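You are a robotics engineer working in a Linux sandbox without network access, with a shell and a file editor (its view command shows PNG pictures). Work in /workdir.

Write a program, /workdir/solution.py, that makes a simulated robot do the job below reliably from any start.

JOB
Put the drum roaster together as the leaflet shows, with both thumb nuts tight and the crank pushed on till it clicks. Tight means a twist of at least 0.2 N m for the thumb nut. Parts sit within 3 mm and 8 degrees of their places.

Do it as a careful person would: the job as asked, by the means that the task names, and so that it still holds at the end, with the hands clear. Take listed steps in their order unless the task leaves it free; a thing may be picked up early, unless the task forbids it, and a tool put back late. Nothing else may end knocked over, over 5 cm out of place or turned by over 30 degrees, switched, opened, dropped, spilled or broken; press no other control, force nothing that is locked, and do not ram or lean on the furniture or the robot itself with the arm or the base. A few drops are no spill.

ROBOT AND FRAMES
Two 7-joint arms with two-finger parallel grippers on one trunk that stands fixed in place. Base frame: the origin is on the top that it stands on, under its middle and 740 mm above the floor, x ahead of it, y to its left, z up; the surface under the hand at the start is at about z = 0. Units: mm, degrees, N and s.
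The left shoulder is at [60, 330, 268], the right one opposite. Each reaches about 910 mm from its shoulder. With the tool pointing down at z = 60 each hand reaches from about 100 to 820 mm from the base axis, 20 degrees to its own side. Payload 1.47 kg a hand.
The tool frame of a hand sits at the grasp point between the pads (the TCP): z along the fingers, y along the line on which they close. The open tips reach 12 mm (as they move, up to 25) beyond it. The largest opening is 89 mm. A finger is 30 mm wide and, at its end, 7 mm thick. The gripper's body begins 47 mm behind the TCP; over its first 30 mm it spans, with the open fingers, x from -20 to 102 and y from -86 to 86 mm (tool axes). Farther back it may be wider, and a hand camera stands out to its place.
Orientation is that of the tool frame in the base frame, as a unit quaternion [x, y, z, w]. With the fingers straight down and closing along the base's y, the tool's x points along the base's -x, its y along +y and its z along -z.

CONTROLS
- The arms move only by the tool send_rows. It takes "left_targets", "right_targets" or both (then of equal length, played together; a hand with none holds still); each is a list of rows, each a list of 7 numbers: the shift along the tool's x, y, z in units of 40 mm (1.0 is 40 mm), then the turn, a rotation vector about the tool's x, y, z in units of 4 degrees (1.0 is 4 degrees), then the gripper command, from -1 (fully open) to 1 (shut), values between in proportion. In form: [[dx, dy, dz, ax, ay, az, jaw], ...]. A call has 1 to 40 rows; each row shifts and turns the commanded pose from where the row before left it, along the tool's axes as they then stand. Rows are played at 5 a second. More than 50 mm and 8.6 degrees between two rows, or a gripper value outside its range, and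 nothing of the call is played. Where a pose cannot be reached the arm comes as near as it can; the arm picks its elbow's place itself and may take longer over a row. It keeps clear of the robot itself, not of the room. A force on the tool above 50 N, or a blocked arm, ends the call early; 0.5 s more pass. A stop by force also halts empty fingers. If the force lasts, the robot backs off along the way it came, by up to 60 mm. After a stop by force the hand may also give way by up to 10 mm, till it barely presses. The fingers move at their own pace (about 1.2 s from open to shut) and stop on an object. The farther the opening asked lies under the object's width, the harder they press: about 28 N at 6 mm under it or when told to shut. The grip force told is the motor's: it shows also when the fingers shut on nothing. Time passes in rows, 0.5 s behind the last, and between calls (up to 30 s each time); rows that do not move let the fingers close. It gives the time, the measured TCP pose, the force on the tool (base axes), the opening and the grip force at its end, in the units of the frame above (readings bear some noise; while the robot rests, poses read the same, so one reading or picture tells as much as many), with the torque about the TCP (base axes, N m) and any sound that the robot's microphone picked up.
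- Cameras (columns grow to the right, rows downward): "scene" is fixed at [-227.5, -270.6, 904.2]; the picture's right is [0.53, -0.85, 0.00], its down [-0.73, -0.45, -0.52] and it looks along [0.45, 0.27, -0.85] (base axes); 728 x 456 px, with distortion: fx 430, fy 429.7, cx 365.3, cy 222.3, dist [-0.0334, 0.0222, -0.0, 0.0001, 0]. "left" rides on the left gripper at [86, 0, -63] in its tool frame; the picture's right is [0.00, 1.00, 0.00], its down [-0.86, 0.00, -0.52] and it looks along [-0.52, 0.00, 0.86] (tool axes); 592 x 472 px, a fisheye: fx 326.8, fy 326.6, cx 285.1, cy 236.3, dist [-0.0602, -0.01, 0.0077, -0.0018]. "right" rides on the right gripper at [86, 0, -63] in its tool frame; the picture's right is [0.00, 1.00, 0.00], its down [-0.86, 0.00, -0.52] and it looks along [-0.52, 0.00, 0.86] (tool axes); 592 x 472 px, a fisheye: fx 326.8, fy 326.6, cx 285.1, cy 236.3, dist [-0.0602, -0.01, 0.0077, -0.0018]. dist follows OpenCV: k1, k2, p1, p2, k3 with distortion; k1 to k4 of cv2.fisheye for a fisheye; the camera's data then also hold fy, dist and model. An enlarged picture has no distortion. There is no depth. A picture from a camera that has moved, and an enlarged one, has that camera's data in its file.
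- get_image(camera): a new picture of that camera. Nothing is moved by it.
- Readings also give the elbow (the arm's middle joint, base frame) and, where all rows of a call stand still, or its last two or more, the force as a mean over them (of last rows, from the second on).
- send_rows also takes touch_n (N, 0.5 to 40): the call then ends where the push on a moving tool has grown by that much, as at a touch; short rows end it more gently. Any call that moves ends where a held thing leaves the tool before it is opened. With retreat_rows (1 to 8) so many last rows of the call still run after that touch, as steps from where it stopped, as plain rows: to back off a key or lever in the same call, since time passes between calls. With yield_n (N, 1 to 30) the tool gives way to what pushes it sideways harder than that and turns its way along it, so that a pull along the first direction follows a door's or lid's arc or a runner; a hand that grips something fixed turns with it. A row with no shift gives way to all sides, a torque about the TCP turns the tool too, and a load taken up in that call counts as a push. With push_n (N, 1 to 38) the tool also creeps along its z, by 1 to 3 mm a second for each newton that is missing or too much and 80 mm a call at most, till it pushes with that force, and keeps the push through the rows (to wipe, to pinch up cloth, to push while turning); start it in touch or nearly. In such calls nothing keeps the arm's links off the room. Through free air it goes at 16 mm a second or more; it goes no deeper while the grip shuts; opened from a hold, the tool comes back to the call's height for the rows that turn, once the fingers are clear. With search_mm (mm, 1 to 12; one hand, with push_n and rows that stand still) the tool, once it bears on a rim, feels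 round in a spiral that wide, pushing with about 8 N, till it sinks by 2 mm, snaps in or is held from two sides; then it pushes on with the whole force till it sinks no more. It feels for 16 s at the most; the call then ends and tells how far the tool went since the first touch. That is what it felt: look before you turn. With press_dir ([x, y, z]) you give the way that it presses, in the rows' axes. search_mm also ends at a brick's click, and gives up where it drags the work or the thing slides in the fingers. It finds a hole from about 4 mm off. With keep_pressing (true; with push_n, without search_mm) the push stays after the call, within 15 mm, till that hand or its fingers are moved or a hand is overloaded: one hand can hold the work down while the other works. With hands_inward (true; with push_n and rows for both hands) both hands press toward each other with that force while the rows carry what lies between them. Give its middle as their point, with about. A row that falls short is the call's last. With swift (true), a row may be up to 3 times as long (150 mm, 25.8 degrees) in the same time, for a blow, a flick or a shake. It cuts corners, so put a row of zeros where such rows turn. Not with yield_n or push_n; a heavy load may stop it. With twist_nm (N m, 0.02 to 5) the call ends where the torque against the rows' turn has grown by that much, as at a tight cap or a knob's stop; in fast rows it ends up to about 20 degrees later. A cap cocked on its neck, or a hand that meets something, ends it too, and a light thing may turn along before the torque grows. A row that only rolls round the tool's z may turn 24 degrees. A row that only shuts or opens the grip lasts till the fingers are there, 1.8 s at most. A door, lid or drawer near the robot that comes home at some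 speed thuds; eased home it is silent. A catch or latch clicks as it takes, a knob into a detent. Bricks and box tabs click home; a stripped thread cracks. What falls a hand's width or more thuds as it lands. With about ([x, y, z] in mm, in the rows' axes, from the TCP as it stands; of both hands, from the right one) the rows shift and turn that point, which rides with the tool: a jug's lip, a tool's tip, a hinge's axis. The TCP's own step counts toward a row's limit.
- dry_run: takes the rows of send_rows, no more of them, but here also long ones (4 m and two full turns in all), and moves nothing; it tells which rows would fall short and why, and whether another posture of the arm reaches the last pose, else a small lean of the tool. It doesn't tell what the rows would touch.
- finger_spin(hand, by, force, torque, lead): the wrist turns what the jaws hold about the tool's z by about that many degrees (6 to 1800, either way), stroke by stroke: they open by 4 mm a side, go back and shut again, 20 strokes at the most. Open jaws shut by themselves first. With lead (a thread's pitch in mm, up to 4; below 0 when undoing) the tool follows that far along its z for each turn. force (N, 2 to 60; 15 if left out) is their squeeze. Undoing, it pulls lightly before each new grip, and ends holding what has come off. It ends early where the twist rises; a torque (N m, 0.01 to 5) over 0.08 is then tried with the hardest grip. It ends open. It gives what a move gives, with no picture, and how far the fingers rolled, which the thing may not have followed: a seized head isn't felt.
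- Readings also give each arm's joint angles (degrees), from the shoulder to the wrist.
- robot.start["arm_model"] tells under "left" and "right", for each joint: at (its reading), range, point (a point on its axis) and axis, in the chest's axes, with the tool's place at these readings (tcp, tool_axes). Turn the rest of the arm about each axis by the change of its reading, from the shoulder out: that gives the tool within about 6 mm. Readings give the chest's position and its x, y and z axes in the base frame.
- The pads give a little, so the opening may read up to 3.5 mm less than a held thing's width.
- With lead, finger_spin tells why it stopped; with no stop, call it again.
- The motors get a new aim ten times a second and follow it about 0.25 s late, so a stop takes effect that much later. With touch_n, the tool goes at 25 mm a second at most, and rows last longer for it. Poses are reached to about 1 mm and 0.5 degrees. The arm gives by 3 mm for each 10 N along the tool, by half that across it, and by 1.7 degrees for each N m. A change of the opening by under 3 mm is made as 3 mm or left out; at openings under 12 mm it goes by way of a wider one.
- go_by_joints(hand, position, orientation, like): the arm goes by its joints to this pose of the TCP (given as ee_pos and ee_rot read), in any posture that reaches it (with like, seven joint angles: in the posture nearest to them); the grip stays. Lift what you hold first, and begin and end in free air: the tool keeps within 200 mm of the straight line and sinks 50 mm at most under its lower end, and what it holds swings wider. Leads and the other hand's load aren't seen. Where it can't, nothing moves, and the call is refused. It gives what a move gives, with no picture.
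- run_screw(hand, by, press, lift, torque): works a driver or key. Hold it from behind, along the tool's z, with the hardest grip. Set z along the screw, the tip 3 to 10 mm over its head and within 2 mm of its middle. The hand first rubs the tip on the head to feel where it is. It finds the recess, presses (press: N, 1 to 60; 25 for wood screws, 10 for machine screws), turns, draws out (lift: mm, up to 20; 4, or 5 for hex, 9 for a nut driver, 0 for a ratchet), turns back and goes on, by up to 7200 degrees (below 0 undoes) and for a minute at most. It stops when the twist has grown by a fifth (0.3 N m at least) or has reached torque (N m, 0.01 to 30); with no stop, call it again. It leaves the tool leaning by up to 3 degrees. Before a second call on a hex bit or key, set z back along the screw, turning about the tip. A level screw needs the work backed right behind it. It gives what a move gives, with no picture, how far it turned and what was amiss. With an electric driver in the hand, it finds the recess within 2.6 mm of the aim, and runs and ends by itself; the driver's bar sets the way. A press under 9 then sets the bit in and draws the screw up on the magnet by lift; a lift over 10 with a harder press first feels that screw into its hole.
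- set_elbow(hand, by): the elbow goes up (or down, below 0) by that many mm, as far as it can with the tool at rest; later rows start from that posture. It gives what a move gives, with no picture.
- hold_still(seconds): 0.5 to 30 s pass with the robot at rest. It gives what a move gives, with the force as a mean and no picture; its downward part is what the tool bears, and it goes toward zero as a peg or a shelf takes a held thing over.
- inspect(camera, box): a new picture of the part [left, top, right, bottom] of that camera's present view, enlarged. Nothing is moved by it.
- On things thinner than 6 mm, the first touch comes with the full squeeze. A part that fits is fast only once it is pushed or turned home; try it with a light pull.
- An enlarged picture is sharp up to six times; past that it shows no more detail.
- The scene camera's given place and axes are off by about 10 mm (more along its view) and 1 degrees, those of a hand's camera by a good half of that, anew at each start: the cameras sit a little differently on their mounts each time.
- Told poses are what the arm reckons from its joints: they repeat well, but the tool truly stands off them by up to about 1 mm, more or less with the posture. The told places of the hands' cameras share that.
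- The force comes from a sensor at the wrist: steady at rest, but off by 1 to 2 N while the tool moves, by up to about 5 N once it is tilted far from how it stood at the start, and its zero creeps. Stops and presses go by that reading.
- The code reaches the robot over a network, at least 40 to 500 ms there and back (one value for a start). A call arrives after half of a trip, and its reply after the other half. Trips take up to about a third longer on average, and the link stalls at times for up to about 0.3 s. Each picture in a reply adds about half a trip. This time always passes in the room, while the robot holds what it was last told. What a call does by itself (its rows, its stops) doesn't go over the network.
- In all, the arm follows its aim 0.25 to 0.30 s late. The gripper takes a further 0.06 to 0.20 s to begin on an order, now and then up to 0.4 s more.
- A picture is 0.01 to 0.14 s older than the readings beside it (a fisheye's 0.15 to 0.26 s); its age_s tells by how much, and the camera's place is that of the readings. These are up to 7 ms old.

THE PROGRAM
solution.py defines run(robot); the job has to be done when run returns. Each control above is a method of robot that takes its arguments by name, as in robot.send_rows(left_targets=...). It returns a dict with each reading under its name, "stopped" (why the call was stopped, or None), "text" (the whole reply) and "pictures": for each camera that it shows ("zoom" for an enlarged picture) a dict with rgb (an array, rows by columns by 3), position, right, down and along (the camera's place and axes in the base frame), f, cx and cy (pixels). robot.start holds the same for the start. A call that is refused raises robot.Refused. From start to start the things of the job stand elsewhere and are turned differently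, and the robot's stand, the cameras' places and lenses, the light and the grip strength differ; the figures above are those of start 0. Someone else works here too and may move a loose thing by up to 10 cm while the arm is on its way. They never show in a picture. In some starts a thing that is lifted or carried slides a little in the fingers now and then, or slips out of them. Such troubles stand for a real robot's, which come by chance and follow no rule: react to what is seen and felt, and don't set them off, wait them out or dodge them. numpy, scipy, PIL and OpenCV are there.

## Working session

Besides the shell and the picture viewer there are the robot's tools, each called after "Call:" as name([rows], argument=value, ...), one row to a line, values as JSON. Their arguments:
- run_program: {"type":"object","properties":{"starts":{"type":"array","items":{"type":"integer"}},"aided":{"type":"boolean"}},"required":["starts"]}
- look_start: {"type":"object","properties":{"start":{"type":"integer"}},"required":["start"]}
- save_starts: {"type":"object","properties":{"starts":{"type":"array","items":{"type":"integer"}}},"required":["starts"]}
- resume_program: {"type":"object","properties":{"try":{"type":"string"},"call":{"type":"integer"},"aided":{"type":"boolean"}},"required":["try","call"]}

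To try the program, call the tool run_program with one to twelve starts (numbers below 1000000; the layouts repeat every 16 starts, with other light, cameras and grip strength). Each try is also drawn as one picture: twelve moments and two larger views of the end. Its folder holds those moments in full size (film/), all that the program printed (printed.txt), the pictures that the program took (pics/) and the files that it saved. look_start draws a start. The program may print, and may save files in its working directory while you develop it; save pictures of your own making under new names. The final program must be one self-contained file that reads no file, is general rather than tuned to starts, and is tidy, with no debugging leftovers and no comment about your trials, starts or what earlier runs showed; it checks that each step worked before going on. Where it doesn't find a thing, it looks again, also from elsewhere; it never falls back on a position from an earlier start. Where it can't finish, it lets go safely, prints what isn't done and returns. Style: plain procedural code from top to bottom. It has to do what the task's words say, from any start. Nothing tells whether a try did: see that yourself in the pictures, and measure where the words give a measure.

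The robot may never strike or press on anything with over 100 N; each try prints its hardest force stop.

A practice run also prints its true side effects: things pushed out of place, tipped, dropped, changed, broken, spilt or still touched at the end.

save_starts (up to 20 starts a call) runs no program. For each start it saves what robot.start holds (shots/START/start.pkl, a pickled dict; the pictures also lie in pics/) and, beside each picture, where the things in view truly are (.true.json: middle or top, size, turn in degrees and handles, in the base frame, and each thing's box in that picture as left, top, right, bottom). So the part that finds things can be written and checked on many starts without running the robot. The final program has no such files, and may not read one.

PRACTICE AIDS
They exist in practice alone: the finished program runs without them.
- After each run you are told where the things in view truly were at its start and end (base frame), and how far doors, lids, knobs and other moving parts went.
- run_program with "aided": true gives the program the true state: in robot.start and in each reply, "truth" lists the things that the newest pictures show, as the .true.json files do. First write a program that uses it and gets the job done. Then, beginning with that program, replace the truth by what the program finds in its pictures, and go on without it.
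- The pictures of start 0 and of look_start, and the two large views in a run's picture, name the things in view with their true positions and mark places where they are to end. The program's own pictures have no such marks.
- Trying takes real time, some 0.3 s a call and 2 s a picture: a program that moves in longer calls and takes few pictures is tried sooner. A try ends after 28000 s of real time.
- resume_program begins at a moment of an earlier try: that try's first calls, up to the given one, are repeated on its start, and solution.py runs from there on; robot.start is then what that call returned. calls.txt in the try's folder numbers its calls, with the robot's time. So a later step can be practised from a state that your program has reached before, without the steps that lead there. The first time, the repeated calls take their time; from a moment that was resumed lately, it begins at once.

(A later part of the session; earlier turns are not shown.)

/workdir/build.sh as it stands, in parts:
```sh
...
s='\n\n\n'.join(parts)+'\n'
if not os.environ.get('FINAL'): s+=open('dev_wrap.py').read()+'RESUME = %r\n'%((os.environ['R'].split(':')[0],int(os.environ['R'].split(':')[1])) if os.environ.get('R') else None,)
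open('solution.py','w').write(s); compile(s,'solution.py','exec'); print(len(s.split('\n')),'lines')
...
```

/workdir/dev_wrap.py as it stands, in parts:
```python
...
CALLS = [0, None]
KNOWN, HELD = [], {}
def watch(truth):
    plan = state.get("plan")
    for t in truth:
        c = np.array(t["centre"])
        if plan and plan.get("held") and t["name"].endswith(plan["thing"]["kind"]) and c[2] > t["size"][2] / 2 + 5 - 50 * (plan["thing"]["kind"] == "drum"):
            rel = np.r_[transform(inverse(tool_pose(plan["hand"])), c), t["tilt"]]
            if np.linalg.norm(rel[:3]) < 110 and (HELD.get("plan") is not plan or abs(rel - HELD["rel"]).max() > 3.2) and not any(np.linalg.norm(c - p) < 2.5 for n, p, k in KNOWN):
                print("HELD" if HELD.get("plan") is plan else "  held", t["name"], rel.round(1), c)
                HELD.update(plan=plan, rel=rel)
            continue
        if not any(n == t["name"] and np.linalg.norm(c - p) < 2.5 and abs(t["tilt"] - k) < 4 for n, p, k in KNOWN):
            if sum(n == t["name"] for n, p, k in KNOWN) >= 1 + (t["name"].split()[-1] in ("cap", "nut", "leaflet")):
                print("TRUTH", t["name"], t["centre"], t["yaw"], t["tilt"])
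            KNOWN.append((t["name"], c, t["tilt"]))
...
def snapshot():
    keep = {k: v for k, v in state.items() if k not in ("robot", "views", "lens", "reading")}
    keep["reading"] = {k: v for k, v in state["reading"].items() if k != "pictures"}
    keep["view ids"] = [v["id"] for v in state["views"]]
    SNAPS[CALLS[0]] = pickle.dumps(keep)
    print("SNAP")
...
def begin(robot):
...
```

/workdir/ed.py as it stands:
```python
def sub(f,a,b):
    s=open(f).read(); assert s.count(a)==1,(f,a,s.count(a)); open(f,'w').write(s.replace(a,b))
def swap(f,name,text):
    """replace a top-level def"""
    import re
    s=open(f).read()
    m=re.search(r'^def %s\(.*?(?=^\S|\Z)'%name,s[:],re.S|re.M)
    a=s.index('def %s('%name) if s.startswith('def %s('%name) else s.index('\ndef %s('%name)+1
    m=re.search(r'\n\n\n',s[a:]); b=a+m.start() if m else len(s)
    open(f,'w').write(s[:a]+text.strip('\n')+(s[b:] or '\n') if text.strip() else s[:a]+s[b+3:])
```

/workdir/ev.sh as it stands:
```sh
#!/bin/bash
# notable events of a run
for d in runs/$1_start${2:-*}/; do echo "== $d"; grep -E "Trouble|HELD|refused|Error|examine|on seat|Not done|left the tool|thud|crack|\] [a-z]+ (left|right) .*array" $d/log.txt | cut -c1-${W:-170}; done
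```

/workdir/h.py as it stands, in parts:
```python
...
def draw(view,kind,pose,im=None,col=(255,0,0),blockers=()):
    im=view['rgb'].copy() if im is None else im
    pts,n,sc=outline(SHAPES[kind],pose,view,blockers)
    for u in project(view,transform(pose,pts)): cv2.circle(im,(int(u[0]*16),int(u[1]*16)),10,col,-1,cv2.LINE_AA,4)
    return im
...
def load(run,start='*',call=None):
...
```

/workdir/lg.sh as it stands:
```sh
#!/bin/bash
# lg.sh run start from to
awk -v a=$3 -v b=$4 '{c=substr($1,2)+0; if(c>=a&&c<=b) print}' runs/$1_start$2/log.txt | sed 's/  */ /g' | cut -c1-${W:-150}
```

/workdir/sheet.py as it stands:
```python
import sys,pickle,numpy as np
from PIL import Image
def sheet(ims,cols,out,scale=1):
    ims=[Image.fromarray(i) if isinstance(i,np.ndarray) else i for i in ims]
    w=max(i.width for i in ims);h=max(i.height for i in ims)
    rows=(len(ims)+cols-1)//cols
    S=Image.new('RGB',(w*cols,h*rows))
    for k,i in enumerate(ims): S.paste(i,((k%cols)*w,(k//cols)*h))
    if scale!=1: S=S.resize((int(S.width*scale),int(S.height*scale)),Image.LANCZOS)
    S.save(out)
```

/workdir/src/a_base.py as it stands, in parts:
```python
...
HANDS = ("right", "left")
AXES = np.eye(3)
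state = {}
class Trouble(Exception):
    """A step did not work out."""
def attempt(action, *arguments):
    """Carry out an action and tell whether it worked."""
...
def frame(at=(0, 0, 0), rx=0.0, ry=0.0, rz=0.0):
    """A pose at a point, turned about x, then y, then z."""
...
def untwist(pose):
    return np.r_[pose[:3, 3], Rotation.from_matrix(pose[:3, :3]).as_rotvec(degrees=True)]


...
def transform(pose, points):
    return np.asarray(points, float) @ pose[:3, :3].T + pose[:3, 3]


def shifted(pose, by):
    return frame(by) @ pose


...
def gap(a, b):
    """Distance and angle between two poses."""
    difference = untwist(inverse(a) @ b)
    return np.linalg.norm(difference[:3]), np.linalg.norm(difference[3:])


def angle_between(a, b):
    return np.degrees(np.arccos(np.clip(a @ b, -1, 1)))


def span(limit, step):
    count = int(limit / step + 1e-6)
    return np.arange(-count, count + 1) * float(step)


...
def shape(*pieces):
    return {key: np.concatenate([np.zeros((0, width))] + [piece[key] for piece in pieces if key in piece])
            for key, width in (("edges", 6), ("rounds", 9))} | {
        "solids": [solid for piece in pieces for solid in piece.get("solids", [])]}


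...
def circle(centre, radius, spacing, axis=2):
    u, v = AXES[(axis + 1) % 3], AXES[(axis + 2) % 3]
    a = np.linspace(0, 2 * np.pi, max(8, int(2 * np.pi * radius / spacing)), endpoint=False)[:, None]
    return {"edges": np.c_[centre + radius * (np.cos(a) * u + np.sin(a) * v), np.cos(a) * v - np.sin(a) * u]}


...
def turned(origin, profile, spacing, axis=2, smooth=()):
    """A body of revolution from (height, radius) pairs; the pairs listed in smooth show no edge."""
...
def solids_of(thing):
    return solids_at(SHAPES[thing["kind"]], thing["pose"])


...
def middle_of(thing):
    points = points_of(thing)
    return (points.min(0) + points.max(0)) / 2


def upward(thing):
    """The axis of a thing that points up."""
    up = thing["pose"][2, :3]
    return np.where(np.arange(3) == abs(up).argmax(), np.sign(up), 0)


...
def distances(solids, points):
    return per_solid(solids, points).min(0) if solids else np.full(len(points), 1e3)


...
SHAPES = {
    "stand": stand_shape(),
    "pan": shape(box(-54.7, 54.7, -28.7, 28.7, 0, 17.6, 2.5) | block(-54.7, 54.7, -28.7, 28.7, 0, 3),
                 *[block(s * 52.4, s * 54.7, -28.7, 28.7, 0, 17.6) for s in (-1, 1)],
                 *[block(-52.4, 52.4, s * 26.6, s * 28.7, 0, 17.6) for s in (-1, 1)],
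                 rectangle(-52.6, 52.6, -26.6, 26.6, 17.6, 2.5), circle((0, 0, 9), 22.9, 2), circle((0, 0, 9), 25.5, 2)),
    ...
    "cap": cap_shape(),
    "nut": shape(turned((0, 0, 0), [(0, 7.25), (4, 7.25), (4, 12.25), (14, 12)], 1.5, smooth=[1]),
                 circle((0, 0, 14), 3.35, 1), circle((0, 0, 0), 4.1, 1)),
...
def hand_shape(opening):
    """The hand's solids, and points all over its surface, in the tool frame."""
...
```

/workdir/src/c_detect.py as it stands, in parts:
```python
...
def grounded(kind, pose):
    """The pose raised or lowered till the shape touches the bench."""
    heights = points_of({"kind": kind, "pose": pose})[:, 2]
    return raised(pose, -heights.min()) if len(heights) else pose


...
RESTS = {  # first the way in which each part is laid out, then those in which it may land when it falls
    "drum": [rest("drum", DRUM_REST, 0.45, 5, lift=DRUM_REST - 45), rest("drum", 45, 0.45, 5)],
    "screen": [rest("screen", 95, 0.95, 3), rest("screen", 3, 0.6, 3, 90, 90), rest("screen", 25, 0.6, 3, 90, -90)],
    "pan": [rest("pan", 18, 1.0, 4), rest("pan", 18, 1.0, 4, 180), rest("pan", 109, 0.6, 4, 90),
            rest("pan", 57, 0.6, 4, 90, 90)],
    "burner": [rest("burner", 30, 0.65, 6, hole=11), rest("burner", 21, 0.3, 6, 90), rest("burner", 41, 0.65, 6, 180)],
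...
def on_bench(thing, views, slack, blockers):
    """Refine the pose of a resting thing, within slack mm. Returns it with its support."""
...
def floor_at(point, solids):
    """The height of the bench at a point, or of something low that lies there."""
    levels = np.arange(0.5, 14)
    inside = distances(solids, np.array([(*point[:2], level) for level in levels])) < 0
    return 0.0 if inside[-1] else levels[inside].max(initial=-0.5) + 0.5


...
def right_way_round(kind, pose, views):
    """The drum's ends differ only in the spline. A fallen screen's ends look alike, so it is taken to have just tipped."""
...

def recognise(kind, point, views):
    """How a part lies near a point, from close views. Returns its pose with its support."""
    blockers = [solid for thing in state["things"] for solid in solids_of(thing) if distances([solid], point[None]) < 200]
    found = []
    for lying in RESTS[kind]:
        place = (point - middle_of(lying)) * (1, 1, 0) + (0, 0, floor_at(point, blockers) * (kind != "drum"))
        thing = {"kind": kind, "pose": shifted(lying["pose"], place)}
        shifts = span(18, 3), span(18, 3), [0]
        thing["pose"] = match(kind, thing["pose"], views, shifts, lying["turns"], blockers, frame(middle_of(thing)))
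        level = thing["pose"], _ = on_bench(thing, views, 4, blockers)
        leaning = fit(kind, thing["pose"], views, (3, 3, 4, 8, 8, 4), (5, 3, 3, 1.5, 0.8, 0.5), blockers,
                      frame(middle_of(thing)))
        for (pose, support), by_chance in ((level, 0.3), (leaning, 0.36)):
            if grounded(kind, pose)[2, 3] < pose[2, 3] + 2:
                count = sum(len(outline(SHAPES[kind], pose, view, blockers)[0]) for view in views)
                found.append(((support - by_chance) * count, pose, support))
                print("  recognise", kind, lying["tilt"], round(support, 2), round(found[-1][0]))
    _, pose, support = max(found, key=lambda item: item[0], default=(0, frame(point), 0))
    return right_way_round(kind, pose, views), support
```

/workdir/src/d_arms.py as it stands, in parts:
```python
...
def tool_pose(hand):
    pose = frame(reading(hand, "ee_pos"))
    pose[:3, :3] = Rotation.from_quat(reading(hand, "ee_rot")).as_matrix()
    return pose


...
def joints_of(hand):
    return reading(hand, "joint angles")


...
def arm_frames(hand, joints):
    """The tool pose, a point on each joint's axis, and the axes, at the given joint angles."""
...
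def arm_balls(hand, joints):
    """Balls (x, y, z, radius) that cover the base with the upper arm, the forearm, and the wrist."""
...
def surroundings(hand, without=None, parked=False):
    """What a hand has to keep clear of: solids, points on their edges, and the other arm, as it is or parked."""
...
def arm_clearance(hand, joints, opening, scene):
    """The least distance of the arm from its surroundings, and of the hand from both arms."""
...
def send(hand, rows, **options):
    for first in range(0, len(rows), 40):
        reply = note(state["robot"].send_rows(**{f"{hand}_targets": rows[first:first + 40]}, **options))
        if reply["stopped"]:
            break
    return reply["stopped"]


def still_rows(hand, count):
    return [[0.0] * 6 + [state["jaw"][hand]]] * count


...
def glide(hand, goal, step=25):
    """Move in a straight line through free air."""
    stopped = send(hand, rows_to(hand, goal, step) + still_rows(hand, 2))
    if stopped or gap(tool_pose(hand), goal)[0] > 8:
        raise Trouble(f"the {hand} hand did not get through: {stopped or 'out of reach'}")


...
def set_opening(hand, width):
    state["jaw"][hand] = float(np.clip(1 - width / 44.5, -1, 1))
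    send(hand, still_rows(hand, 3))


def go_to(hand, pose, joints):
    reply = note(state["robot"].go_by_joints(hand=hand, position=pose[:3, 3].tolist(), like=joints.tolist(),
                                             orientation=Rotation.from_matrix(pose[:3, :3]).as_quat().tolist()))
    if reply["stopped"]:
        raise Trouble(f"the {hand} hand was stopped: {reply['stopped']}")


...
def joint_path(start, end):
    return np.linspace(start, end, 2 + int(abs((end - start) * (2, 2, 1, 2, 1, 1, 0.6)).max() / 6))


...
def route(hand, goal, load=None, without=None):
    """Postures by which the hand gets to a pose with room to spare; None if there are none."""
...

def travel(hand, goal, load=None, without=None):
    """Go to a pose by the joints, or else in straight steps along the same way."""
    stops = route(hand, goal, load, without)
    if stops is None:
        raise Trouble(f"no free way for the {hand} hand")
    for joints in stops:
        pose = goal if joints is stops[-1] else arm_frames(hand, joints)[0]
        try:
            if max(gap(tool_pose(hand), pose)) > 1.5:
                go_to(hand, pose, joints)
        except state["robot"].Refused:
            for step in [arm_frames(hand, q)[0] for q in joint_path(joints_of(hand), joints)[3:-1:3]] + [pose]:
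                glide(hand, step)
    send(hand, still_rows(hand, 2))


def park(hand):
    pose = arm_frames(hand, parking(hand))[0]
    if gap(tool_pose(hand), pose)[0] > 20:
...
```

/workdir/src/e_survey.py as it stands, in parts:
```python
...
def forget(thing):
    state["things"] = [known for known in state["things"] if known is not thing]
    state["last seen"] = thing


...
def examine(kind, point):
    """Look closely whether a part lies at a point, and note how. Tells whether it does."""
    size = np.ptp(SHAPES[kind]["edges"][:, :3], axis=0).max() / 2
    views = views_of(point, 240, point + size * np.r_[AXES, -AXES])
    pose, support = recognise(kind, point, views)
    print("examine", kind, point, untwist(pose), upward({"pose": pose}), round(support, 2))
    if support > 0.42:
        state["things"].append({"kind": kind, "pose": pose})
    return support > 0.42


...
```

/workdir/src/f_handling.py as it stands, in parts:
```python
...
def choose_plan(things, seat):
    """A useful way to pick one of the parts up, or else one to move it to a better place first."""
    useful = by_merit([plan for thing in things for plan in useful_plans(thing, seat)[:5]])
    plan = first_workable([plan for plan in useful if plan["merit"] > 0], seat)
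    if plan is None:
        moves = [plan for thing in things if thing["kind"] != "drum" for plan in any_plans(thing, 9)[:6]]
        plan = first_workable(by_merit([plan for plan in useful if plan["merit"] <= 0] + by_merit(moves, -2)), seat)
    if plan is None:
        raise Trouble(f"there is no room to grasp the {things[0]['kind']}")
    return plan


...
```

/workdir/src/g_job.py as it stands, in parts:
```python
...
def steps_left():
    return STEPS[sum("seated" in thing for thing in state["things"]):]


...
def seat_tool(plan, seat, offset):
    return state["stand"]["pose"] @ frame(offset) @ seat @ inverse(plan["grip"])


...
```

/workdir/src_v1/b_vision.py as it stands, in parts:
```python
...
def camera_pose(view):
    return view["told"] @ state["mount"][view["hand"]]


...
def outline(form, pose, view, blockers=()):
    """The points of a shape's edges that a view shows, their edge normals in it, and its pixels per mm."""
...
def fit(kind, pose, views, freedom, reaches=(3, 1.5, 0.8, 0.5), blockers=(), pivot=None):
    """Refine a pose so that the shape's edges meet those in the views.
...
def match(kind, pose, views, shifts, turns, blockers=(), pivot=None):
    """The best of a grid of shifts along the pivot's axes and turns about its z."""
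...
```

```bash
cd /workdir; for s in 44 41 43; do echo "== $s"; grep -E "Trouble|TOPPLE|HELD|refused|Error|examine|on seat|Not done|left the tool|thud|crack" runs/023_start$s/log.txt | sed -E 's/examine ([a-z]+) \[[^]]*\] \[[^]]*\]/examine \1/; s/np.float64\(([-0-9]+\.[0-9])[0-9]*\)/\1/; s/array//; s/  +/ /g' | cut -c1-140; done
```

```text
== 44
[64 82] TOPPLE pan ('right', 14.4, ([ 0., -1., 0.]))
[81 142] HELD chaff pan [ 7.8 -53.5 26.2 31. ] [ 338. -177. 313.]
[82 146] HELD chaff pan [ 7.6 -53.7 25.9 91. ] [192. 128. 262.]
[90 160] TOPPLE pan None
[102 185] HELD chaff pan [-10.7 -53.8 22.3 1. ] [193. 128. 47.]
[116 212] examine pan [0. 0. 1.] 0.7
[143 265] TOPPLE burner ('right', 13.1, ([1., 0., 0.]))
[162 303] HELD spirit burner [-2.2 -0.1 12. 90. ] [265. 132. 60.]
[183 342] examine burner [1. 0. 0.] 0.63
[197 369] ! go_by_joints refused it found no way there; nothing moved [377.81182996512183, 223.96532065292365, 62.485939534999964] [-11.0209
[200 376] HELD spirit burner [ 2.3 0.4 14.6 76. ] [296. 147. 72.]
[201 378] HELD spirit burner [ 2.9 1. 14.5 59. ] [317. 160. 69.]
[202 380] HELD spirit burner [ 2.6 0.3 14.3 38. ] [338. 176. 66.]
[203 382] HELD spirit burner [ 2.4 1.1 14.3 16. ] [358. 197. 61.]
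[204 384] HELD spirit burner [ 2.8 0.7 14.1 0. ] [372. 212. 57.]
[218 408] examine burner [0. 0. 1.] 0.88
[241 448] TOPPLE ring ('left', 14.8, ([-1., -0., -0.]))
[253 471] . go_b l 0 [209.6, -13.5, 205.0] F [1.4, -3.7, 5.9] T [0.13, 0.31, 0.16] w 0.0 [ 70 -1 9 122 -20 81 -35] [ 71 -5 8 116 -18 92 -38]
[253 471] Trouble: the left hand was stopped: stopped (left hand): the held thing left the tool; the commanded pose is now the measured one.
[270 502] examine ring [0. 0. 1.] 0.84
[270 502] TOPPLE ring ('right', 14.3, ([-1., -0., -0.]))
[286 536] HELD flame ring [ 3.3 -0. 21.9 90. ] [170. 141. 55.]
[309 581] examine ring [1. 0. 0.] 0.74
[321 604] ! go_by_joints refused it found no way there; nothing moved [232.24727542460218, 144.97449087400574, 60.94395624256434] [52.507135
[323 609] . send r 7 [183.4, 147.6, 80.8] F [-0.1, 1.5, -0.6] T [-0.15, 0.01, 0.12] w 0.0 stopped in row 7 (right hand): the held thing left
[323 609] Trouble: the right hand did not get through: stopped in row 7 (right hand): the held thing left the tool; the commanded pose is no
[341 642] examine ring [0. 0. 1.] 0.58
[365 679] TOPPLE screen ('left', 14.9, ([ 0., -1., 0.]))
[381 713] HELD wind screen [ 2.8 -59.6 39.5 90. ] [563. 383. 252.]
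[404 760] examine screen [ 0. -1. 0.] 0.8
[417 788] HELD wind screen [-15.1 60.5 36.2 0. ] [578. 273. 85.]
[431 815] examine screen [0. 0. 1.] 0.65
[475 893] HELD roasting drum [-56.9 -0.1 24.4 85. ] [368. -58. 246.]
[479 898] HELD roasting drum [-57.5 0. 24.8 90. ] [369. -57. 155.]
[486 909] TOPPLE cap ('left', 14.6, ([ 0., -1., 0.]))
[500 934] ! go_by_joints refused it found no way there; nothing moved [483.22565891043433, 182.45394538944353, 62.470290964104706] [-3.85413
[501 937] HELD bearing cap [14.2 -0.3 19.6 8. ] [450. 151. 223.]
[502 939] HELD bearing cap [13.2 -0.6 19.4 16. ] [463. 151. 202.]
[503 941] HELD bearing cap [14. -0.2 20.3 26. ] [473. 149. 178.]
[504 943] HELD bearing cap [13.4 -0.4 19.4 37. ] [479. 148. 157.]
[505 945] HELD bearing cap [13.4 -0.4 19.7 50. ] [482. 146. 137.]
[506 946] HELD bearing cap [13. 0. 19.6 63. ] [483. 147. 118.]
[507 948] HELD bearing cap [13. 0.5 19.8 75. ] [480. 150. 98.]
[508 950] HELD bearing cap [14. 0.7 19.4 85. ] [475. 155. 79.]
[509 952] HELD bearing cap [13.3 1. 20.1 90. ] [472. 162. 65.]
[516 964] TOPPLE cap None
[529 987] ! go_by_joints refused it found no way there; nothing moved [426.06823746294594, 220.0267788028225, 62.29649591128174] [-10.899749
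[530 989] HELD bearing cap [-0.2 0.3 35.9 94. ] [460. 133. 211.]
[531 991] HELD bearing cap [-0.4 -0.9 35.8 90. ] [456. 132. 185.]
[532 993] HELD bearing cap [-0.1 -0.4 35.8 79. ] [456. 135. 160.]
[533 995] HELD bearing cap [-0.5 -0.6 35.8 63. ] [454. 142. 134.]
[534 997] HELD bearing cap [-0.7 0.4 35.5 45. ] [452. 152. 109.]
[535 998] HELD bearing cap [-0.6 0.9 35.9 26. ] [446. 166. 82.]
[536 1000] HELD bearing cap [ 0.1 0.9 35.6 6. ] [437. 184. 54.]
[537 1002] HELD bearing cap [ 0.1 1.1 35.8 0. ] [431. 189. 45.]
[552 1027] examine cap [0. 0. 1.] 0.58
[587 1085] . send l 7 [488.0, 50.9, 87.0] F [0.2, 0.0, -0.6] T [-0.03, 0.02, -0.04] w 33.7 stopped in row 5 (left hand): the held thing left
[587 1085] Trouble: the left hand did not get through: stopped in row 5 (left hand): the held thing left the tool; the commanded pose is now
[607 1126] examine cap [0. 0. 1.] 0.65
[652 1208] TOPPLE nut ('left', 14.9, ([1., 0., 0.]))
[666 1236] HELD thumb nut [ 2.4 0.7 26. 90. ] [389. 285. 50.]
[673 1247] TOPPLE nut ('left', 4.7, ([ 0., 0., -1.]))
[685 1272] HELD thumb nut [ -4.2 0.2 23. 179. ] [391. 286. 46.]
[706 1310] examine nut [ 0. 0. -1.] 0.53
[718 1335] HELD thumb nut [ 2.2 0.4 26.3 90. ] [390. 310. 51.]
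[732 1359] examine nut [1. 0. 0.] 0.38
[747 1388] HELD thumb nut [-4.9 0.9 23.8 15. ] [ 325. -231. 316.]
[748 1391] HELD thumb nut [-4.8 0.4 23.9 0. ] [236. 210. 78.]
[798 1639] examine nut [1. 0. 0.] 0.33
[807 1656] examine nut [0. 0. 1.] 0.05
[818 1672] examine nut [0. 0. 1.] 0.14
[832 1699] examine nut [1. 0. 0.] 0.29
[840 1715] examine nut [1. 0. 0.] 0.47
[840 1715] Trouble: there is no room to grasp the nut.
[840 1715] Trouble: there is no room to grasp the nut.
[840 1715] Trouble: there is no room to grasp the nut.
[840 1715] Trouble: there is no room to grasp the nut.
[840 1715] Trouble: there is no room to grasp the nut.
[840 1715] Trouble: there is no room to grasp the nut.
[840 1715] Trouble: there is no room to grasp the nut.
[840 1715] Trouble: there is no room to grasp the nut.
[840 1715] Trouble: there is no room to grasp the nut.
[840 1715] Trouble: there is no room to grasp the nut.
[840 1715] Trouble: there is no room to grasp the nut.
[844 1726] Not done: nut, crank
== 41
[64 69] TOPPLE pan ('left', 11.1, ([ 0., -1., 0.]))
[79 123] HELD chaff pan [ 6.9 53.6 27.6 31. ] [337. 176. 312.]
[80 127] HELD chaff pan [ 6.3 53.6 27.7 90. ] [ 144. -154. 262.]
[88 139] TOPPLE pan None
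[107 173] HELD chaff pan [-12.5 -53.3 23.7 1. ] [ 400. -586. 247.]
[122 197] examine pan [0. 0. 1.] 0.71
[146 233] TOPPLE burner ('left', 14.8, ([-1., -0., -0.]))
[160 256] ! go_by_joints refused it found no way there; nothing moved [435.3448863888736, 192.56747943024968, 68.20126153105247] [-6.7214255
[161 258] HELD spirit burner [-1.1 0.1 13.6 12. ] [439. 159. 73.]
[162 260] HELD spirit burner [-1.5 0. 13.9 27. ] [435. 164. 67.]
[163 262] HELD spirit burner [-1.7 -0.2 13.5 41. ] [431. 169. 62.]
[164 264] HELD spirit burner [-2. -0.1 13.6 57. ] [428. 172. 60.]
[165 266] HELD spirit burner [-1.7 -0.8 13.8 71. ] [430. 176. 57.]
[166 268] HELD spirit burner [-2.2 0.2 13.3 82. ] [430. 179. 58.]
[167 269] HELD spirit burner [-1.6 0. 13.4 90. ] [433. 182. 60.]
[188 305] examine burner [1. 0. 0.] 0.63
[200 325] ! go_by_joints refused it found no way there; nothing moved [434.5946908562611, 170.5148931410298, 62.935395067603025] [-3.5039538
[203 330] HELD spirit burner [ 2. 0.6 13.7 79. ] [423. 157. 63.]
[204 332] HELD spirit burner [ 2.4 -0.6 13.5 64. ] [424. 157. 59.]
[205 334] HELD spirit burner [ 2.6 -0.3 13.8 45. ] [426. 156. 58.]
[206 336] HELD spirit burner [ 2.4 -0.3 13.9 24. ] [429. 157. 57.]
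[207 338] HELD spirit burner [ 2.1 0.5 14.7 0. ] [432. 157. 58.]
[221 359] examine burner [0. 0. 1.] 0.85
[246 398] TOPPLE ring ('left', 13.7, ([1., 0., 0.]))
[261 426] HELD flame ring [ 3.8 -0.4 23.1 90. ] [376. 153. 54.]
[268 436] TOPPLE ring None
[279 455] ! go_by_joints refused it found no way there; nothing moved [381.41546597964316, 165.88992573547512, 60.73184561186319] [-1.812345
[282 461] HELD flame ring [-5.4 -0.4 19.3 79. ] [358. 146. 57.]
[283 463] HELD flame ring [-5.7 -0.7 19.1 65. ] [360. 150. 53.]
[284 465] HELD flame ring [-5.9 0.1 19.5 45. ] [363. 151. 49.]
[285 467] HELD flame ring [-6.2 -0.2 20. 24. ] [368. 152. 46.]
[286 468] HELD flame ring [-6.1 0. 19.2 0. ] [376. 154. 46.]
[300 489] examine ring [0. 0. 1.] 0.84
[350 579] TOPPLE screen None
[365 604] HELD wind screen [-20.3 -10.5 56.9 15. ] [310. 241. 283.]
[366 606] HELD wind screen [-21. -11. 57.4 1. ] [130. -69. 221.]
[429 699] TOPPLE cap ('left', 14.1, ([-0., 1., -0.]))
[443 720] Trouble: the cap has slid too far in the fingers.
[451 732] TOPPLE cap ('left', 14.1, ([ 0., -1., 0.]))
[462 747] Trouble: the cap has slid too far in the fingers.
[527 847] TOPPLE nut ('right', 14.6, ([-1., -0., -0.]))
[540 868] ! go_by_joints refused it found no way there; nothing moved [235.75227107122373, 77.97113547422961, 61.52617379853392] [51.2461286
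[541 871] HELD thumb nut [ 1.2 0.1 25.2 15. ] [178. 50. 66.]
[542 873] HELD thumb nut [ 1.1 0.3 25.7 32. ] [184. 58. 64.]
[543 875] HELD thumb nut [ 1.9 -0.1 25.7 49. ] [190. 64. 62.]
[544 877] HELD thumb nut [ 1.4 -0.4 25.7 65. ] [196. 69. 59.]
[545 879] HELD thumb nut [ 1.3 -0.4 25.5 79. ] [204. 70. 55.]
[546 881] HELD thumb nut [ 1.1 0.4 25.2 88. ] [212. 71. 52.]
[554 893] TOPPLE nut None
[565 911] ! go_by_joints refused it found no way there; nothing moved [231.83269752134672, 79.92335779265322, 61.588322030152085] [52.162791
[567 916] HELD thumb nut [-6.1 0.3 24.9 86. ] [201. 63. 65.]
[568 918] HELD thumb nut [-6.1 -0.3 25.5 74. ] [205. 65. 59.]
[569 920] HELD thumb nut [-6.3 0.4 25.1 55. ] [209. 68. 54.]
[570 922] HELD thumb nut [-6.3 -0.2 25. 33. ] [213. 70. 50.]
[571 924] HELD thumb nut [-6.2 0.1 25.2 9. ] [213. 72. 45.]
[572 925] HELD thumb nut [-6.6 0.1 25.6 1. ] [215. 73. 43.]
[586 948] examine nut [0. 0. 1.] 0.74
[645 1351] TOPPLE crank ('right', 14.2, ([1., 0., 0.]))
[660 1377] HELD roaster crank [-2.9 26.6 24.7 1. ] [ 329. -397. 67.]
[667 1388] TOPPLE crank ('right', 11.0, ([ 0., 0., -1.]))
[680 1408] HELD roaster crank [-2.1 27.1 24.6 91. ] [ 353. -386. 48.]
[701 1448] examine crank [ 0. 0. -1.] 0.65
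== 43
[64 80] TOPPLE pan ('left', 11.2, ([1., 0., 0.]))
[78 135] HELD chaff pan [-23.7 0.6 34.1 30. ] [306. 230. 306.]
[79 140] HELD chaff pan [-25.1 0. 40.1 90. ] [ 189. -206. 87.]
[86 152] TOPPLE pan None
[101 182] HELD chaff pan [ 8.8 -0.6 42.3 1. ] [ 281. -569. 256.]
[116 206] examine pan [0. 0. 1.] 0.83
[128 231] . go_b r 0 [423.8, -395.5, 179.1] F [0.1, 0.1, -0.1] T [-0.01, -0.01, 0.0] w 22.8 [-10 -16 0 142 0 54 -74] [ -9 -16 -1 142 0 54 -7
[128 231] Trouble: the right hand was stopped: stopped (right hand): the held thing left the tool; the commanded pose is now the measured on
[146 269] examine pan [0. 0. 1.] 0.83
[165 308] HELD chaff pan [-1. -0. 28.8 0. ] [373. -86. 15.]
[165 308] . send r 3 [372.3, -86.1, 43.8] F [0.0, 0.0, -0.1] T [0.01, 0.0, 0.01] w 37.2 stopped in row 3 (right hand): the held thing left t
[165 308] Trouble: the right hand did not get through: stopped in row 3 (right hand): the held thing left the tool; the commanded pose is no
[180 337] on seat pan [-0.88 -0.51 -0.14 0.03 -0.09 -0.07] 0.89
[180 337] TOPPLE burner ('left', 13.3, ([1., 0., 0.]))
[195 365] ! go_by_joints refused it found no way there; nothing moved [432.4764593395758, 164.07669259833455, 66.50561239657068] [-1.0830264
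[196 367] HELD spirit burner [-1.5 0. 12.2 9. ] [455. 98. 229.]
[197 369] HELD spirit burner [-1.4 0.4 12. 19. ] [450. 103. 201.]
[198 371] HELD spirit burner [-1.3 0. 11.9 31. ] [445. 109. 175.]
[199 373] HELD spirit burner [-1.4 0.6 11.7 44. ] [441. 115. 153.]
[200 375] HELD spirit burner [-1.8 0.3 11.8 57. ] [438. 122. 130.]
[201 377] HELD spirit burner [-1.8 0.2 11.5 70. ] [435. 129. 109.]
[202 379] HELD spirit burner [-0.7 0.7 11.9 80. ] [435. 137. 91.]
[203 381] HELD spirit burner [-1.2 -0.1 11.5 88. ] [434. 148. 72.]
[225 421] examine burner [1. 0. 0.] 0.5
[238 445] ! go_by_joints refused it found no way there; nothing moved [431.2413894450142, 166.66132300957744, 63.7830381493419] [-1.05527872
[242 453] HELD spirit burner [ 1.7 0.8 14.2 79. ] [432. 129. 153.]
[243 455] HELD spirit burner [ 2.5 -0.2 14.5 66. ] [431. 131. 131.]
[244 457] HELD spirit burner [ 2.1 -0.2 14.1 51. ] [432. 135. 110.]
[245 459] HELD spirit burner [ 2.9 0.1 14.6 33. ] [433. 140. 91.]
[246 461] . send l 6 [430.7, 161.8, 77.2] F [-2.4, -0.7, 0.3] T [0.12, -0.18, 0.26] w 29.5 stopped in row 6 (left hand): the held thing left
[246 461] Trouble: the left hand did not get through: stopped in row 6 (left hand): the held thing left the tool; the commanded pose is now 
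[265 496] examine burner [1. 0. 0.] 0.52
[280 522] ! go_by_joints refused it found no way there; nothing moved [426.706887976804, 154.5478856719398, 62.11586394878444] [70.913697177
[283 529] HELD spirit burner [ 2.3 0.5 13.7 85. ] [399. 170. 76.]
[284 531] HELD spirit burner [ 3.1 0.8 14.1 77. ] [416. 173. 74.]
[285 533] HELD spirit burner [ 3.1 0.4 13.9 64. ] [428. 172. 70.]
[286 535] HELD spirit burner [ 3.3 0. 13.2 49. ] [436. 169. 68.]
[287 536] HELD spirit burner [ 3. 0. 13.3 32. ] [439. 162. 64.]
[288 538] HELD spirit burner [ 3.5 0.1 13.9 13. ] [438. 151. 61.]
[289 540] HELD spirit burner [ 2.8 0.1 14.6 0. ] [435. 143. 58.]
[307 572] examine burner [0. 0. 1.] 0.83
[331 614] TOPPLE ring ('left', 14.9, ([1., 0., 0.]))
[344 636] ! go_by_joints refused it found no way there; nothing moved [361.17815787727983, 169.1267453815899, 63.42005921741256] [-2.2174520
[345 639] HELD flame ring [ 3. 0.5 22.5 16. ] [349. 127. 63.]
[346 641] HELD flame ring [ 3.1 0.3 23. 34. ] [344. 133. 58.]
[347 643] HELD flame ring [ 3.4 0.6 22.8 51. ] [342. 136. 56.]
[348 645] HELD flame ring [ 3.6 0.4 22.7 66. ] [342. 140. 54.]
[349 647] HELD flame ring [ 4. 0.1 22.8 79. ] [344. 142. 55.]
[350 649] HELD flame ring [ 3.4 -0.1 22.4 88. ] [350. 148. 56.]
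[358 662] TOPPLE ring None
[371 684] HELD flame ring [ 0.5 0.2 20.6 0. ] [293. 83. 73.]
[386 708] examine ring [0. 0. 1.] 0.76
[415 761] TOPPLE screen None
[416 765] ! go_by_joints refused it found no way there; nothing moved [164.26962567112128, 170.76516338887532, 163.97832864219623] [78.24301
[434 796] Trouble: the right hand did not get through: out of reach.
[435 797] ! go_by_joints refused it found no way there; nothing moved [164.43883480991093, 169.73906338905127, 167.03131082219164] [78.07994
[436 799] Trouble: the right hand did not get through: out of reach.
[436 799] ! go_by_joints refused it found no way there; nothing moved [167.64347045199753, 172.35162261960616, 167.63663518551647] [77.88812
[437 800] Trouble: the right hand did not get through: out of reach.
[437 800] Trouble: no free way for the right hand.
[437 800] Trouble: no free way for the right hand.
[458 835] HELD wind screen [ 0.3 10.7 53.8 1. ] [418. -81. 216.]
[496 893] TOPPLE cap ('left', 14.2, ([-0., 1., -0.]))
[509 916] . send l 7 [399.7, 323.1, 80.4] F [-0.8, -0.3, 0.2] T [0.08, -0.09, 0.03] w 0.0 stopped in row 5 (left hand): the held thing left 
[509 916] Trouble: the left hand did not get through: stopped in row 5 (left hand): the held thing left the tool; the commanded pose is now 
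[529 956] examine cap [0. 0. 1.] 0.5
[529 956] TOPPLE cap ('left', 13.8, ([-0., 1., -0.]))
[540 978] Trouble: the cap has slid too far in the fingers.
[619 1115] TOPPLE nut ('right', 14.9, ([1., 0., 0.]))
[638 1156] HELD thumb nut [ 1.3 0.1 26.8 90. ] [362. 107. 49.]
[645 1167] TOPPLE nut None
[691 1411] HELD thumb nut [-6.1 0.2 25.2 1. ] [428. 171. 44.]
[706 1435] examine nut [0. 0. 1.] 0.66
[735 1650] TOPPLE crank None
[742 1661] Trouble: the crank is not where it was.
[759 1696] examine crank [0. 0. 1.] 0.71
[759 1696] TOPPLE crank None
```

```bash
cd /workdir && W=420 ./lg.sh 023 43 433 437 | grep -v SNAP | cut -c1-420 | head -16; grep -E "^\[415 .*screen" runs/023_start43/log.txt; W=150 ./lg.sh 023 44 732 732;  W=150 ./lg.sh 023 44 840 840 | head -8; cat > /tmp/a.py <<'E'
exec(open('h.py').read())
_p=print
def print(*a): pass
V=load(23,44,732); by={v['call']:v for v in V}
ims=[]
for c in (732,840):
    v=[x for x in V if x['call']<=c][-2:]
    pose,s=recognise('nut',np.array([374,254,12.]),v)
    ims+=[v[0]['rgb'],draw(v[0],'nut',pose),v[1]['rgb'],draw(v[1],'nut',pose)]
ims=[im[150:440,150:440] for im in ims]
sheet(ims,4,'v/a.png',1)
E
python /tmp/a.py
```

```text
[433 794] held wind screen [ 0.2 11.1 46.9 0. ] [154. 163. 56.]
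[433 794] . send r 4 [163.4, 169.4, 102.8] F [-0.1, 0.3, -1.1] T [-0.03, -0.02, 0.0] w 2.8 
[434 796] . send r 7 [164.6, 169.5, 136.4] F [-0.1, 0.3, -1.2] T [-0.04, -0.02, 0.01] w 2.8 right hand out of reach, approached as far as the arm can: row 3 (row 3: the arm would meet the other arm; short by 3.0 mm and 0.0 degrees)
[434 796] Trouble: the right hand did not get through: out of reach.
[435 797] TRUTH wind screen [155.0, 163.0, 90.0] -56.0 0
[435 797] . send r 5 [164.7, 169.6, 136.3] F [0.0, 0.3, -1.2] T [-0.04, -0.01, 0.01] w 2.8 
[435 797] ! go_by_joints refused it found no way there; nothing moved [164.43883480991093, 169.73906338905127, 167.03131082219164] [78.07994287635013, 11.236583190841767, 0.0, 113.49965520114002, 0.31812442647297945, 55.19101154422585, 134.0328218000348]
[436 799] . send r 3 [164.5, 169.7, 138.0] F [0.0, 0.5, -1.2] T [-0.07, -0.01, 0.0] w 2.8 right hand out of reach, approached as far as the arm can: row 1 (row 1: the arm would meet the other arm; short by 10.0 mm and 0.0 degrees)
[436 799] Trouble: the right hand did not get through: out of reach.
[436 799] ! go_by_joints refused it found no way there; nothing moved [167.64347045199753, 172.35162261960616, 167.63663518551647] [77.888124964608, 11.817701948388612, 0.0, 112.59861370300739, 0.0028503268719434404, 55.58349592032068, 134.02087252542668]
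[437 800] . send r 3 [164.6, 169.7, 137.8] F [0.1, 0.4, -1.2] T [-0.06, 0.01, 0.01] w 2.8 right hand out of reach, approached as far as the arm can: row 1 (row 1: the arm would meet the other arm; short by 11.0 mm and 0.0 degrees)
[437 800] Trouble: the right hand did not get through: out of reach.
[437 800] Trouble: no free way for the right hand.
[437 800] Trouble: no free way for the right hand.
[415 761] TOPPLE screen None
[415 761] screen right 2.6 1 False
[732 1359] recognise nut 0 0.22 -15
[732 1359] recognise nut 0 0.25 -21
[732 1359] recognise nut 180 0.21 -23
[732 1359] recognise nut 180 0.26 -28
[732 1359] recognise nut 90 0.26 -10
[732 1359] recognise nut 90 0.38 4
[732 1359] examine nut [374.66 253.5 12.1 ] [367.39 250.95 14.73 124.1 -15.15 116.1 ] [1. 0. 0.] 0.38
[732 1359] SNAP
[732 1359] nut right 25 9 (array([230. , 226.78, 0. ]), array([0., 0., 1.]))
[840 1715] recognise nut 0 0.48 10
[840 1715] recognise nut 0 0.46 5
[840 1715] recognise nut 180 0.0 -7
[840 1715] recognise nut 180 0.0 -8
[840 1715] recognise nut 90 0.33 7
[840 1715] recognise nut 90 0.47 19
[840 1715] examine nut [555.18 68.87 13.26] [548.53 72.11 14.41 125.18 -0.63 128.79] [1. 0. 0.] 0.47
[840 1715] Trouble: there is no room to grasp the nut.
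```

View /workdir/v/a.png

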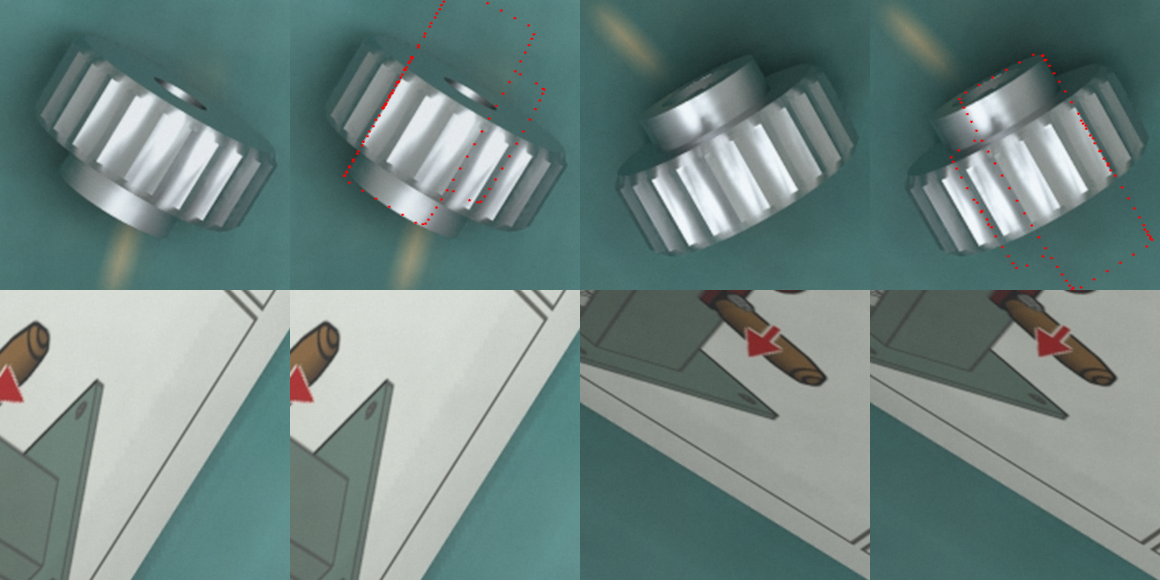

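```bash
cd /workdir && python - <<'E'
from ed import *
swap('src/c_detect.py','recognise','''
def recognise(kind, point, views):
    """How a part lies near a point, from close views. Returns its pose, and how many edges speak for it beyond chance."""
    blockers = [solid for thing in state["things"] for solid in solids_of(thing) if distances([solid], point[None]) < 200]
    found, shifts = [], (span(18, 2), span(18, 2), [0])
    for lying in RESTS[kind]:
        place = (point - middle_of(lying)) * (1, 1, 0) + (0, 0, floor_at(point, blockers) * (kind != "drum"))
        for turns in np.array_split(lying["turns"], 1 + lying["turns"][-1] // 45):
            thing = {"kind": kind, "pose": shifted(lying["pose"], place)}
            thing["pose"] = match(kind, thing["pose"], views, shifts, turns, blockers, frame(middle_of(thing)))
            level = thing["pose"], _ = on_bench(thing, views, 4, blockers)
            leaning = fit(kind, thing["pose"], views, (3, 3, 4, 8, 8, 4), (5, 3, 3, 1.5, 0.8, 0.5), blockers,
                          frame(middle_of(thing)))
            for (pose, support), by_chance in ((level, 0.3), (leaning, 0.36)):
                if grounded(kind, pose)[2, 3] < pose[2, 3] + 2:
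                    count = sum(len(outline(SHAPES[kind], pose, view, blockers)[0]) for view in views)
                    found.append((pose, (support - by_chance) * count))
                    if support > 0.3: print("  recognise", kind, lying["tilt"], round(support, 2), round(found[-1][1]))
    pose, evidence = max(found, key=lambda item: item[1], default=(frame(point), 0))
    return right_way_round(kind, pose, views), evidence
''')
sub('src/e_survey.py','''    pose, support = recognise(kind, point, views)
    print("examine", kind, point, untwist(pose), upward({"pose": pose}), round(support, 2))
    if support > 0.42:
        state["things"].append({"kind": kind, "pose": pose})
    return support > 0.42''','''    pose, evidence = recognise(kind, point, views)
    print("examine", kind, point.round(), upward({"pose": pose}), round(angle_between(pose[:3, :3] @ upward({"pose": pose}), AXES[2])), round(evidence))
    if evidence > 25:
        state["things"].append({"kind": kind, "pose": pose})
    return evidence > 25''')
E
cat > /tmp/a.py <<'E'
exec(open('h.py').read())
D=[]
for s,c,p in ((44,732,(374,254,12.)),(44,798,(374,254,12.)),(44,706,None),(41,586,None),(43,706,None)):
    V=load(23,s,c); v=[x for x in V if x['call']<=c][-2:]
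    state['things']=[t for t in state['things'] if t['kind']!='nut']
    if p is None:
        l=[l for l in open(f'runs/023_start{s}/log.txt') if l.startswith(f'[{c} ') and 'examine' in l][0]; p=list(map(float,l.split('[')[2].split(']')[0].split()))
    t0=time.time(); pose,e=recognise('nut',np.array(p),v); print(s,c,upward({'pose':pose}),e,time.time()-t0)
    D.append(([dict(x,told=camera_pose(x)) for x in v],pose))
state['mount']={h:np.eye(4) for h in HANDS}
def make(P):
    SHAPES['nut']=shape(turned((0,0,0),[(P[0],P[1]),(P[2],P[1]),(P[2],P[3]),(P[4],P[5])],1.5,smooth=[1]),circle((0,0,14),P[6],1),circle((0,0,0),P[7],1))
P=np.array([0,7.25,4,12.25,14,12,3.35,4.1])
def sc(P):
    make(P); return np.array([fit('nut',p,v,(1,1,1,2,2,2),(1.2,.8,.5))[1] for v,p in D])
b=sc(P); print(b); b=b.mean()
for st in (.5,.3,.3,.15,.15):
    for i in range(len(P)):
        for d in (-st,st):
            Q=P.copy(); Q[i]+=d; s=sc(Q).mean()
            if s>b+.001: P,b=Q,s; break
print(P,sc(P))
sheet([draw(x,'nut',fit('nut',p,v,(1,1,1,2,2,2),(1.2,.8,.5))[0])[150:440,150:440] for v,p in D[:4] for x in v],4,'v/a.png',1)
load(23,43,434); sc=surroundings('right',state['plan']['thing']); q=joints_of('right'); print(q,joints_of('left'),arm_clearance('right',q,3,sc))
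u,f,w=arm_balls('right',q); skin=transform(arm_frames('right',q)[0],hand_shape(3)['skin']); skin=np.c_[skin,0*skin[:,0]]
for n,b in (('fore',f),('wrist',w),('skin',skin)):
    d=cdist(b[:,:3],sc['balls'][:,:3])-b[:,3:]-sc['balls'][:,3]; i,j=np.unravel_index(d.argmin(),d.shape); print(n,d.min(),b[i],sc['balls'][j])
E
python /tmp/a.py
```

```text
  recognise nut 90 0.58 67
  recognise nut 90 0.59 54
  recognise nut 90 0.33 -6
  recognise nut 90 0.37 16
  recognise nut 90 0.32 -9
  recognise nut 90 0.36 1
44 732 [1. 0. 0.] 67.10945972521641 2.4637725353240967
  recognise nut 90 0.57 66
  recognise nut 90 0.59 54
  recognise nut 90 0.4 7
  recognise nut 90 0.36 14
  recognise nut 90 0.33 -6
44 798 [1. 0. 0.] 65.8079398265999 1.952028751373291
  recognise nut 0 0.47 34
  recognise nut 180 0.53 59
  recognise nut 180 0.52 42
44 706 [ 0.  0. -1.] 58.80160861348262 2.4963696002960205
  recognise nut 0 0.74 91
  recognise nut 0 0.75 82
  recognise nut 180 0.37 3
41 586 [0. 0. 1.] 91.01460378109749 2.817760705947876
  recognise nut 0 0.66 71
  recognise nut 0 0.66 58
  recognise nut 180 0.32 5
  recognise nut 180 0.36 1
43 706 [0. 0. 1.] 70.9280895166014 2.8727126121520996
[0.58 0.59 0.54 0.75 0.67]
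[ 0.    6.95  4.   11.95 14.   12.    3.35  4.1 ] [0.62 0.63 0.74 0.72 0.67]
[ 58.3  14.7  20.9 115.4  -6.3  51.2 138.9] [-43.5 -17.6  -1.1 107.   -0.4  90.5   0.5] 10.776219709681925
fore 68.53719968709066 [156.41  94.43 383.39  50.  ] [ 71.59 278.97 351.81  87.  ]
wrist 12.670698413814193 [166.1  169.85 361.36  45.  ] [ 71.59 278.97 351.81  87.  ]
skin 5.969862299232773 [140.02 219.9  252.38   0.  ] [ 90.87 297.26 268.    87.  ]
```

View /workdir/v/a.png

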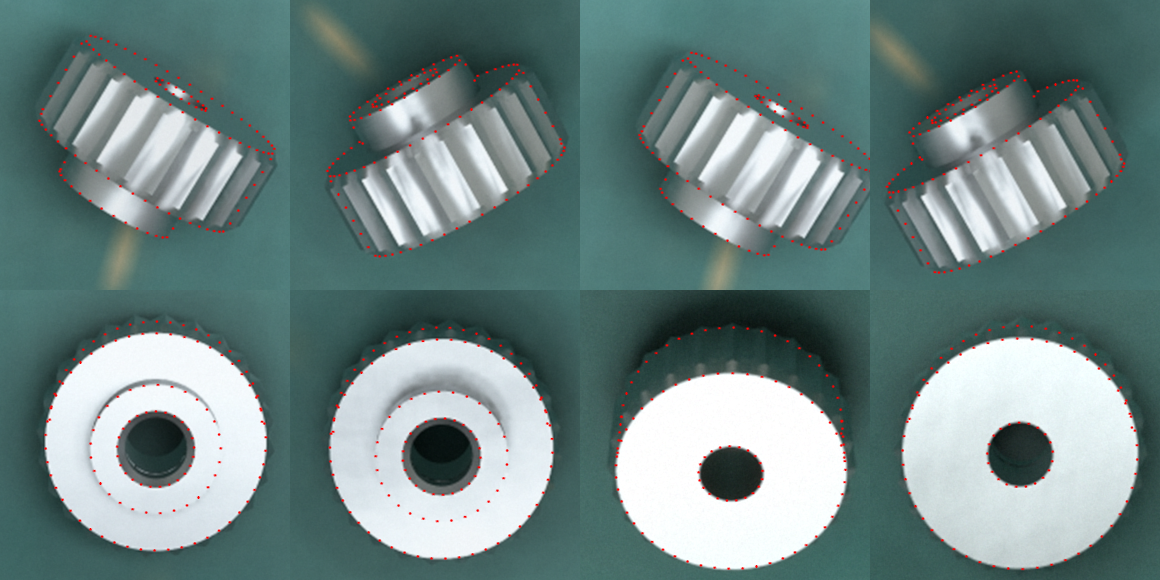

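```bash
cd /workdir && python - <<'E'
from ed import *
sub('src/a_base.py','[(0, 7.25), (4, 7.25), (4, 12.25), (14, 12)]','[(0, 7), (4, 7), (4, 12), (14, 12)]')
sub('src/d_arms.py','16, 32)','16, 37)')
swap('src/d_arms.py','travel','''
def travel(hand, goal, load=None, without=None):
    """Go to a pose by the joints. Where that is refused for a hand that leans low, go the same way in straight steps."""
    stops = route(hand, goal, load, without)
    if stops is None:
        raise Trouble(f"no free way for the {hand} hand")
    for joints in stops:
        pose = goal if joints is stops[-1] else arm_frames(hand, joints)[0]
        try:
            if max(gap(tool_pose(hand), pose)) > 1.5:
                go_to(hand, pose, joints)
        except state["robot"].Refused:
            if max(pose[2, 2], tool_pose(hand)[2, 2]) < -0.9:
                raise
            for step in [arm_frames(hand, q)[0] for q in joint_path(joints_of(hand), joints)[3:-1:3]] + [pose]:
                glide(hand, step)
    send(hand, still_rows(hand, 2))
''')
sub('src/f_handling.py','''    if plan is None:
        raise Trouble(f"there is no room to grasp the {things[0]['kind']}")''','''    if plan is None:
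        forget(things[0])
        raise Trouble(f"there is no room to grasp the {things[0]['kind']}")''')
sub('dev_wrap.py','abs(rel - HELD["rel"]).max() > 3.2','abs(rel - HELD["rel"])[:3].max() > 3.2')
E
cat > x_slip.py <<'E'
_line_up = line_up
def line_up(plan, seat, offset):
    _line_up(plan, seat, offset)
    n = len(steps_left()); kind, _, entry, height = steps_left()[0]
    rng = np.random.default_rng(int(abs(state["lens"]["left"]["tool"][0, 3]) * 10) + n)
    if n in state.setdefault("dropped", set()) or kind == "drum" and rng.random() < 0.5:
        return
    state["dropped"].add(n)
    hand = plan["hand"]
    low = 0 if kind == "crank" else entry + 8
    z = rng.uniform(low, height)
    jitter = rng.normal(0, 1.5, 2)
    glide(hand, seat_tool(plan, seat, (offset[0] + jitter[0], jitter[1], z)), 15)
    print("DROP", kind, round(z))
    set_opening(hand, plan["width"] + 12)
    if kind != "screen" and z > 25: set_opening(hand, 0)
    plan["thing"]["pose"], plan["held"] = tool_pose(hand) @ plan["grip"], False
    raise Trouble("dropped")
_search_for = search_for
_level_grid = level_grid
def level_grid(area, level, cell):
    g = _level_grid(area, level, cell)
    return g[:0] if cell == 260 else g
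def run(robot):
    begin(robot)
    fails = {}
    while steps_left():
        snapshot()
        n = len(steps_left())
        if not (attempt(recover, state["plan"]) if state["plan"] else attempt(next_step)):
            fails[n] = fails.get(n, 0) + 1
            if fails[n] >= 3 and not state["plan"] or fails[n] > 5:
                print("GIVEUP", steps_left()[0][0], [(t["centre"], t["tilt"]) for t in CALLS[1] if t["name"].endswith(steps_left()[0][0])])
                if state["plan"]: attempt(release, state["plan"]); state["plan"] = None
                state["things"].append({"kind": "spline", "pose": frame((900, 900, 0)), "seated": True})
E
sed -i 's/"Trouble|HELD/"Trouble|DROP|GIVEUP|HELD/; s/|\\\] \[a-z\]+ (left|right) .\*array//' ev.sh; cat ev.sh; ./build.sh x_slip.py
```

```text
#!/bin/bash
# notable events of a run
for d in runs/$1_start${2:-*}/; do echo "== $d"; grep -E "Trouble|DROP|GIVEUP|HELD|refused|Error|examine|on seat|Not done|left the tool|thud|crack" $d/log.txt | cut -c1-${W:-170}; done
1888 lines
```

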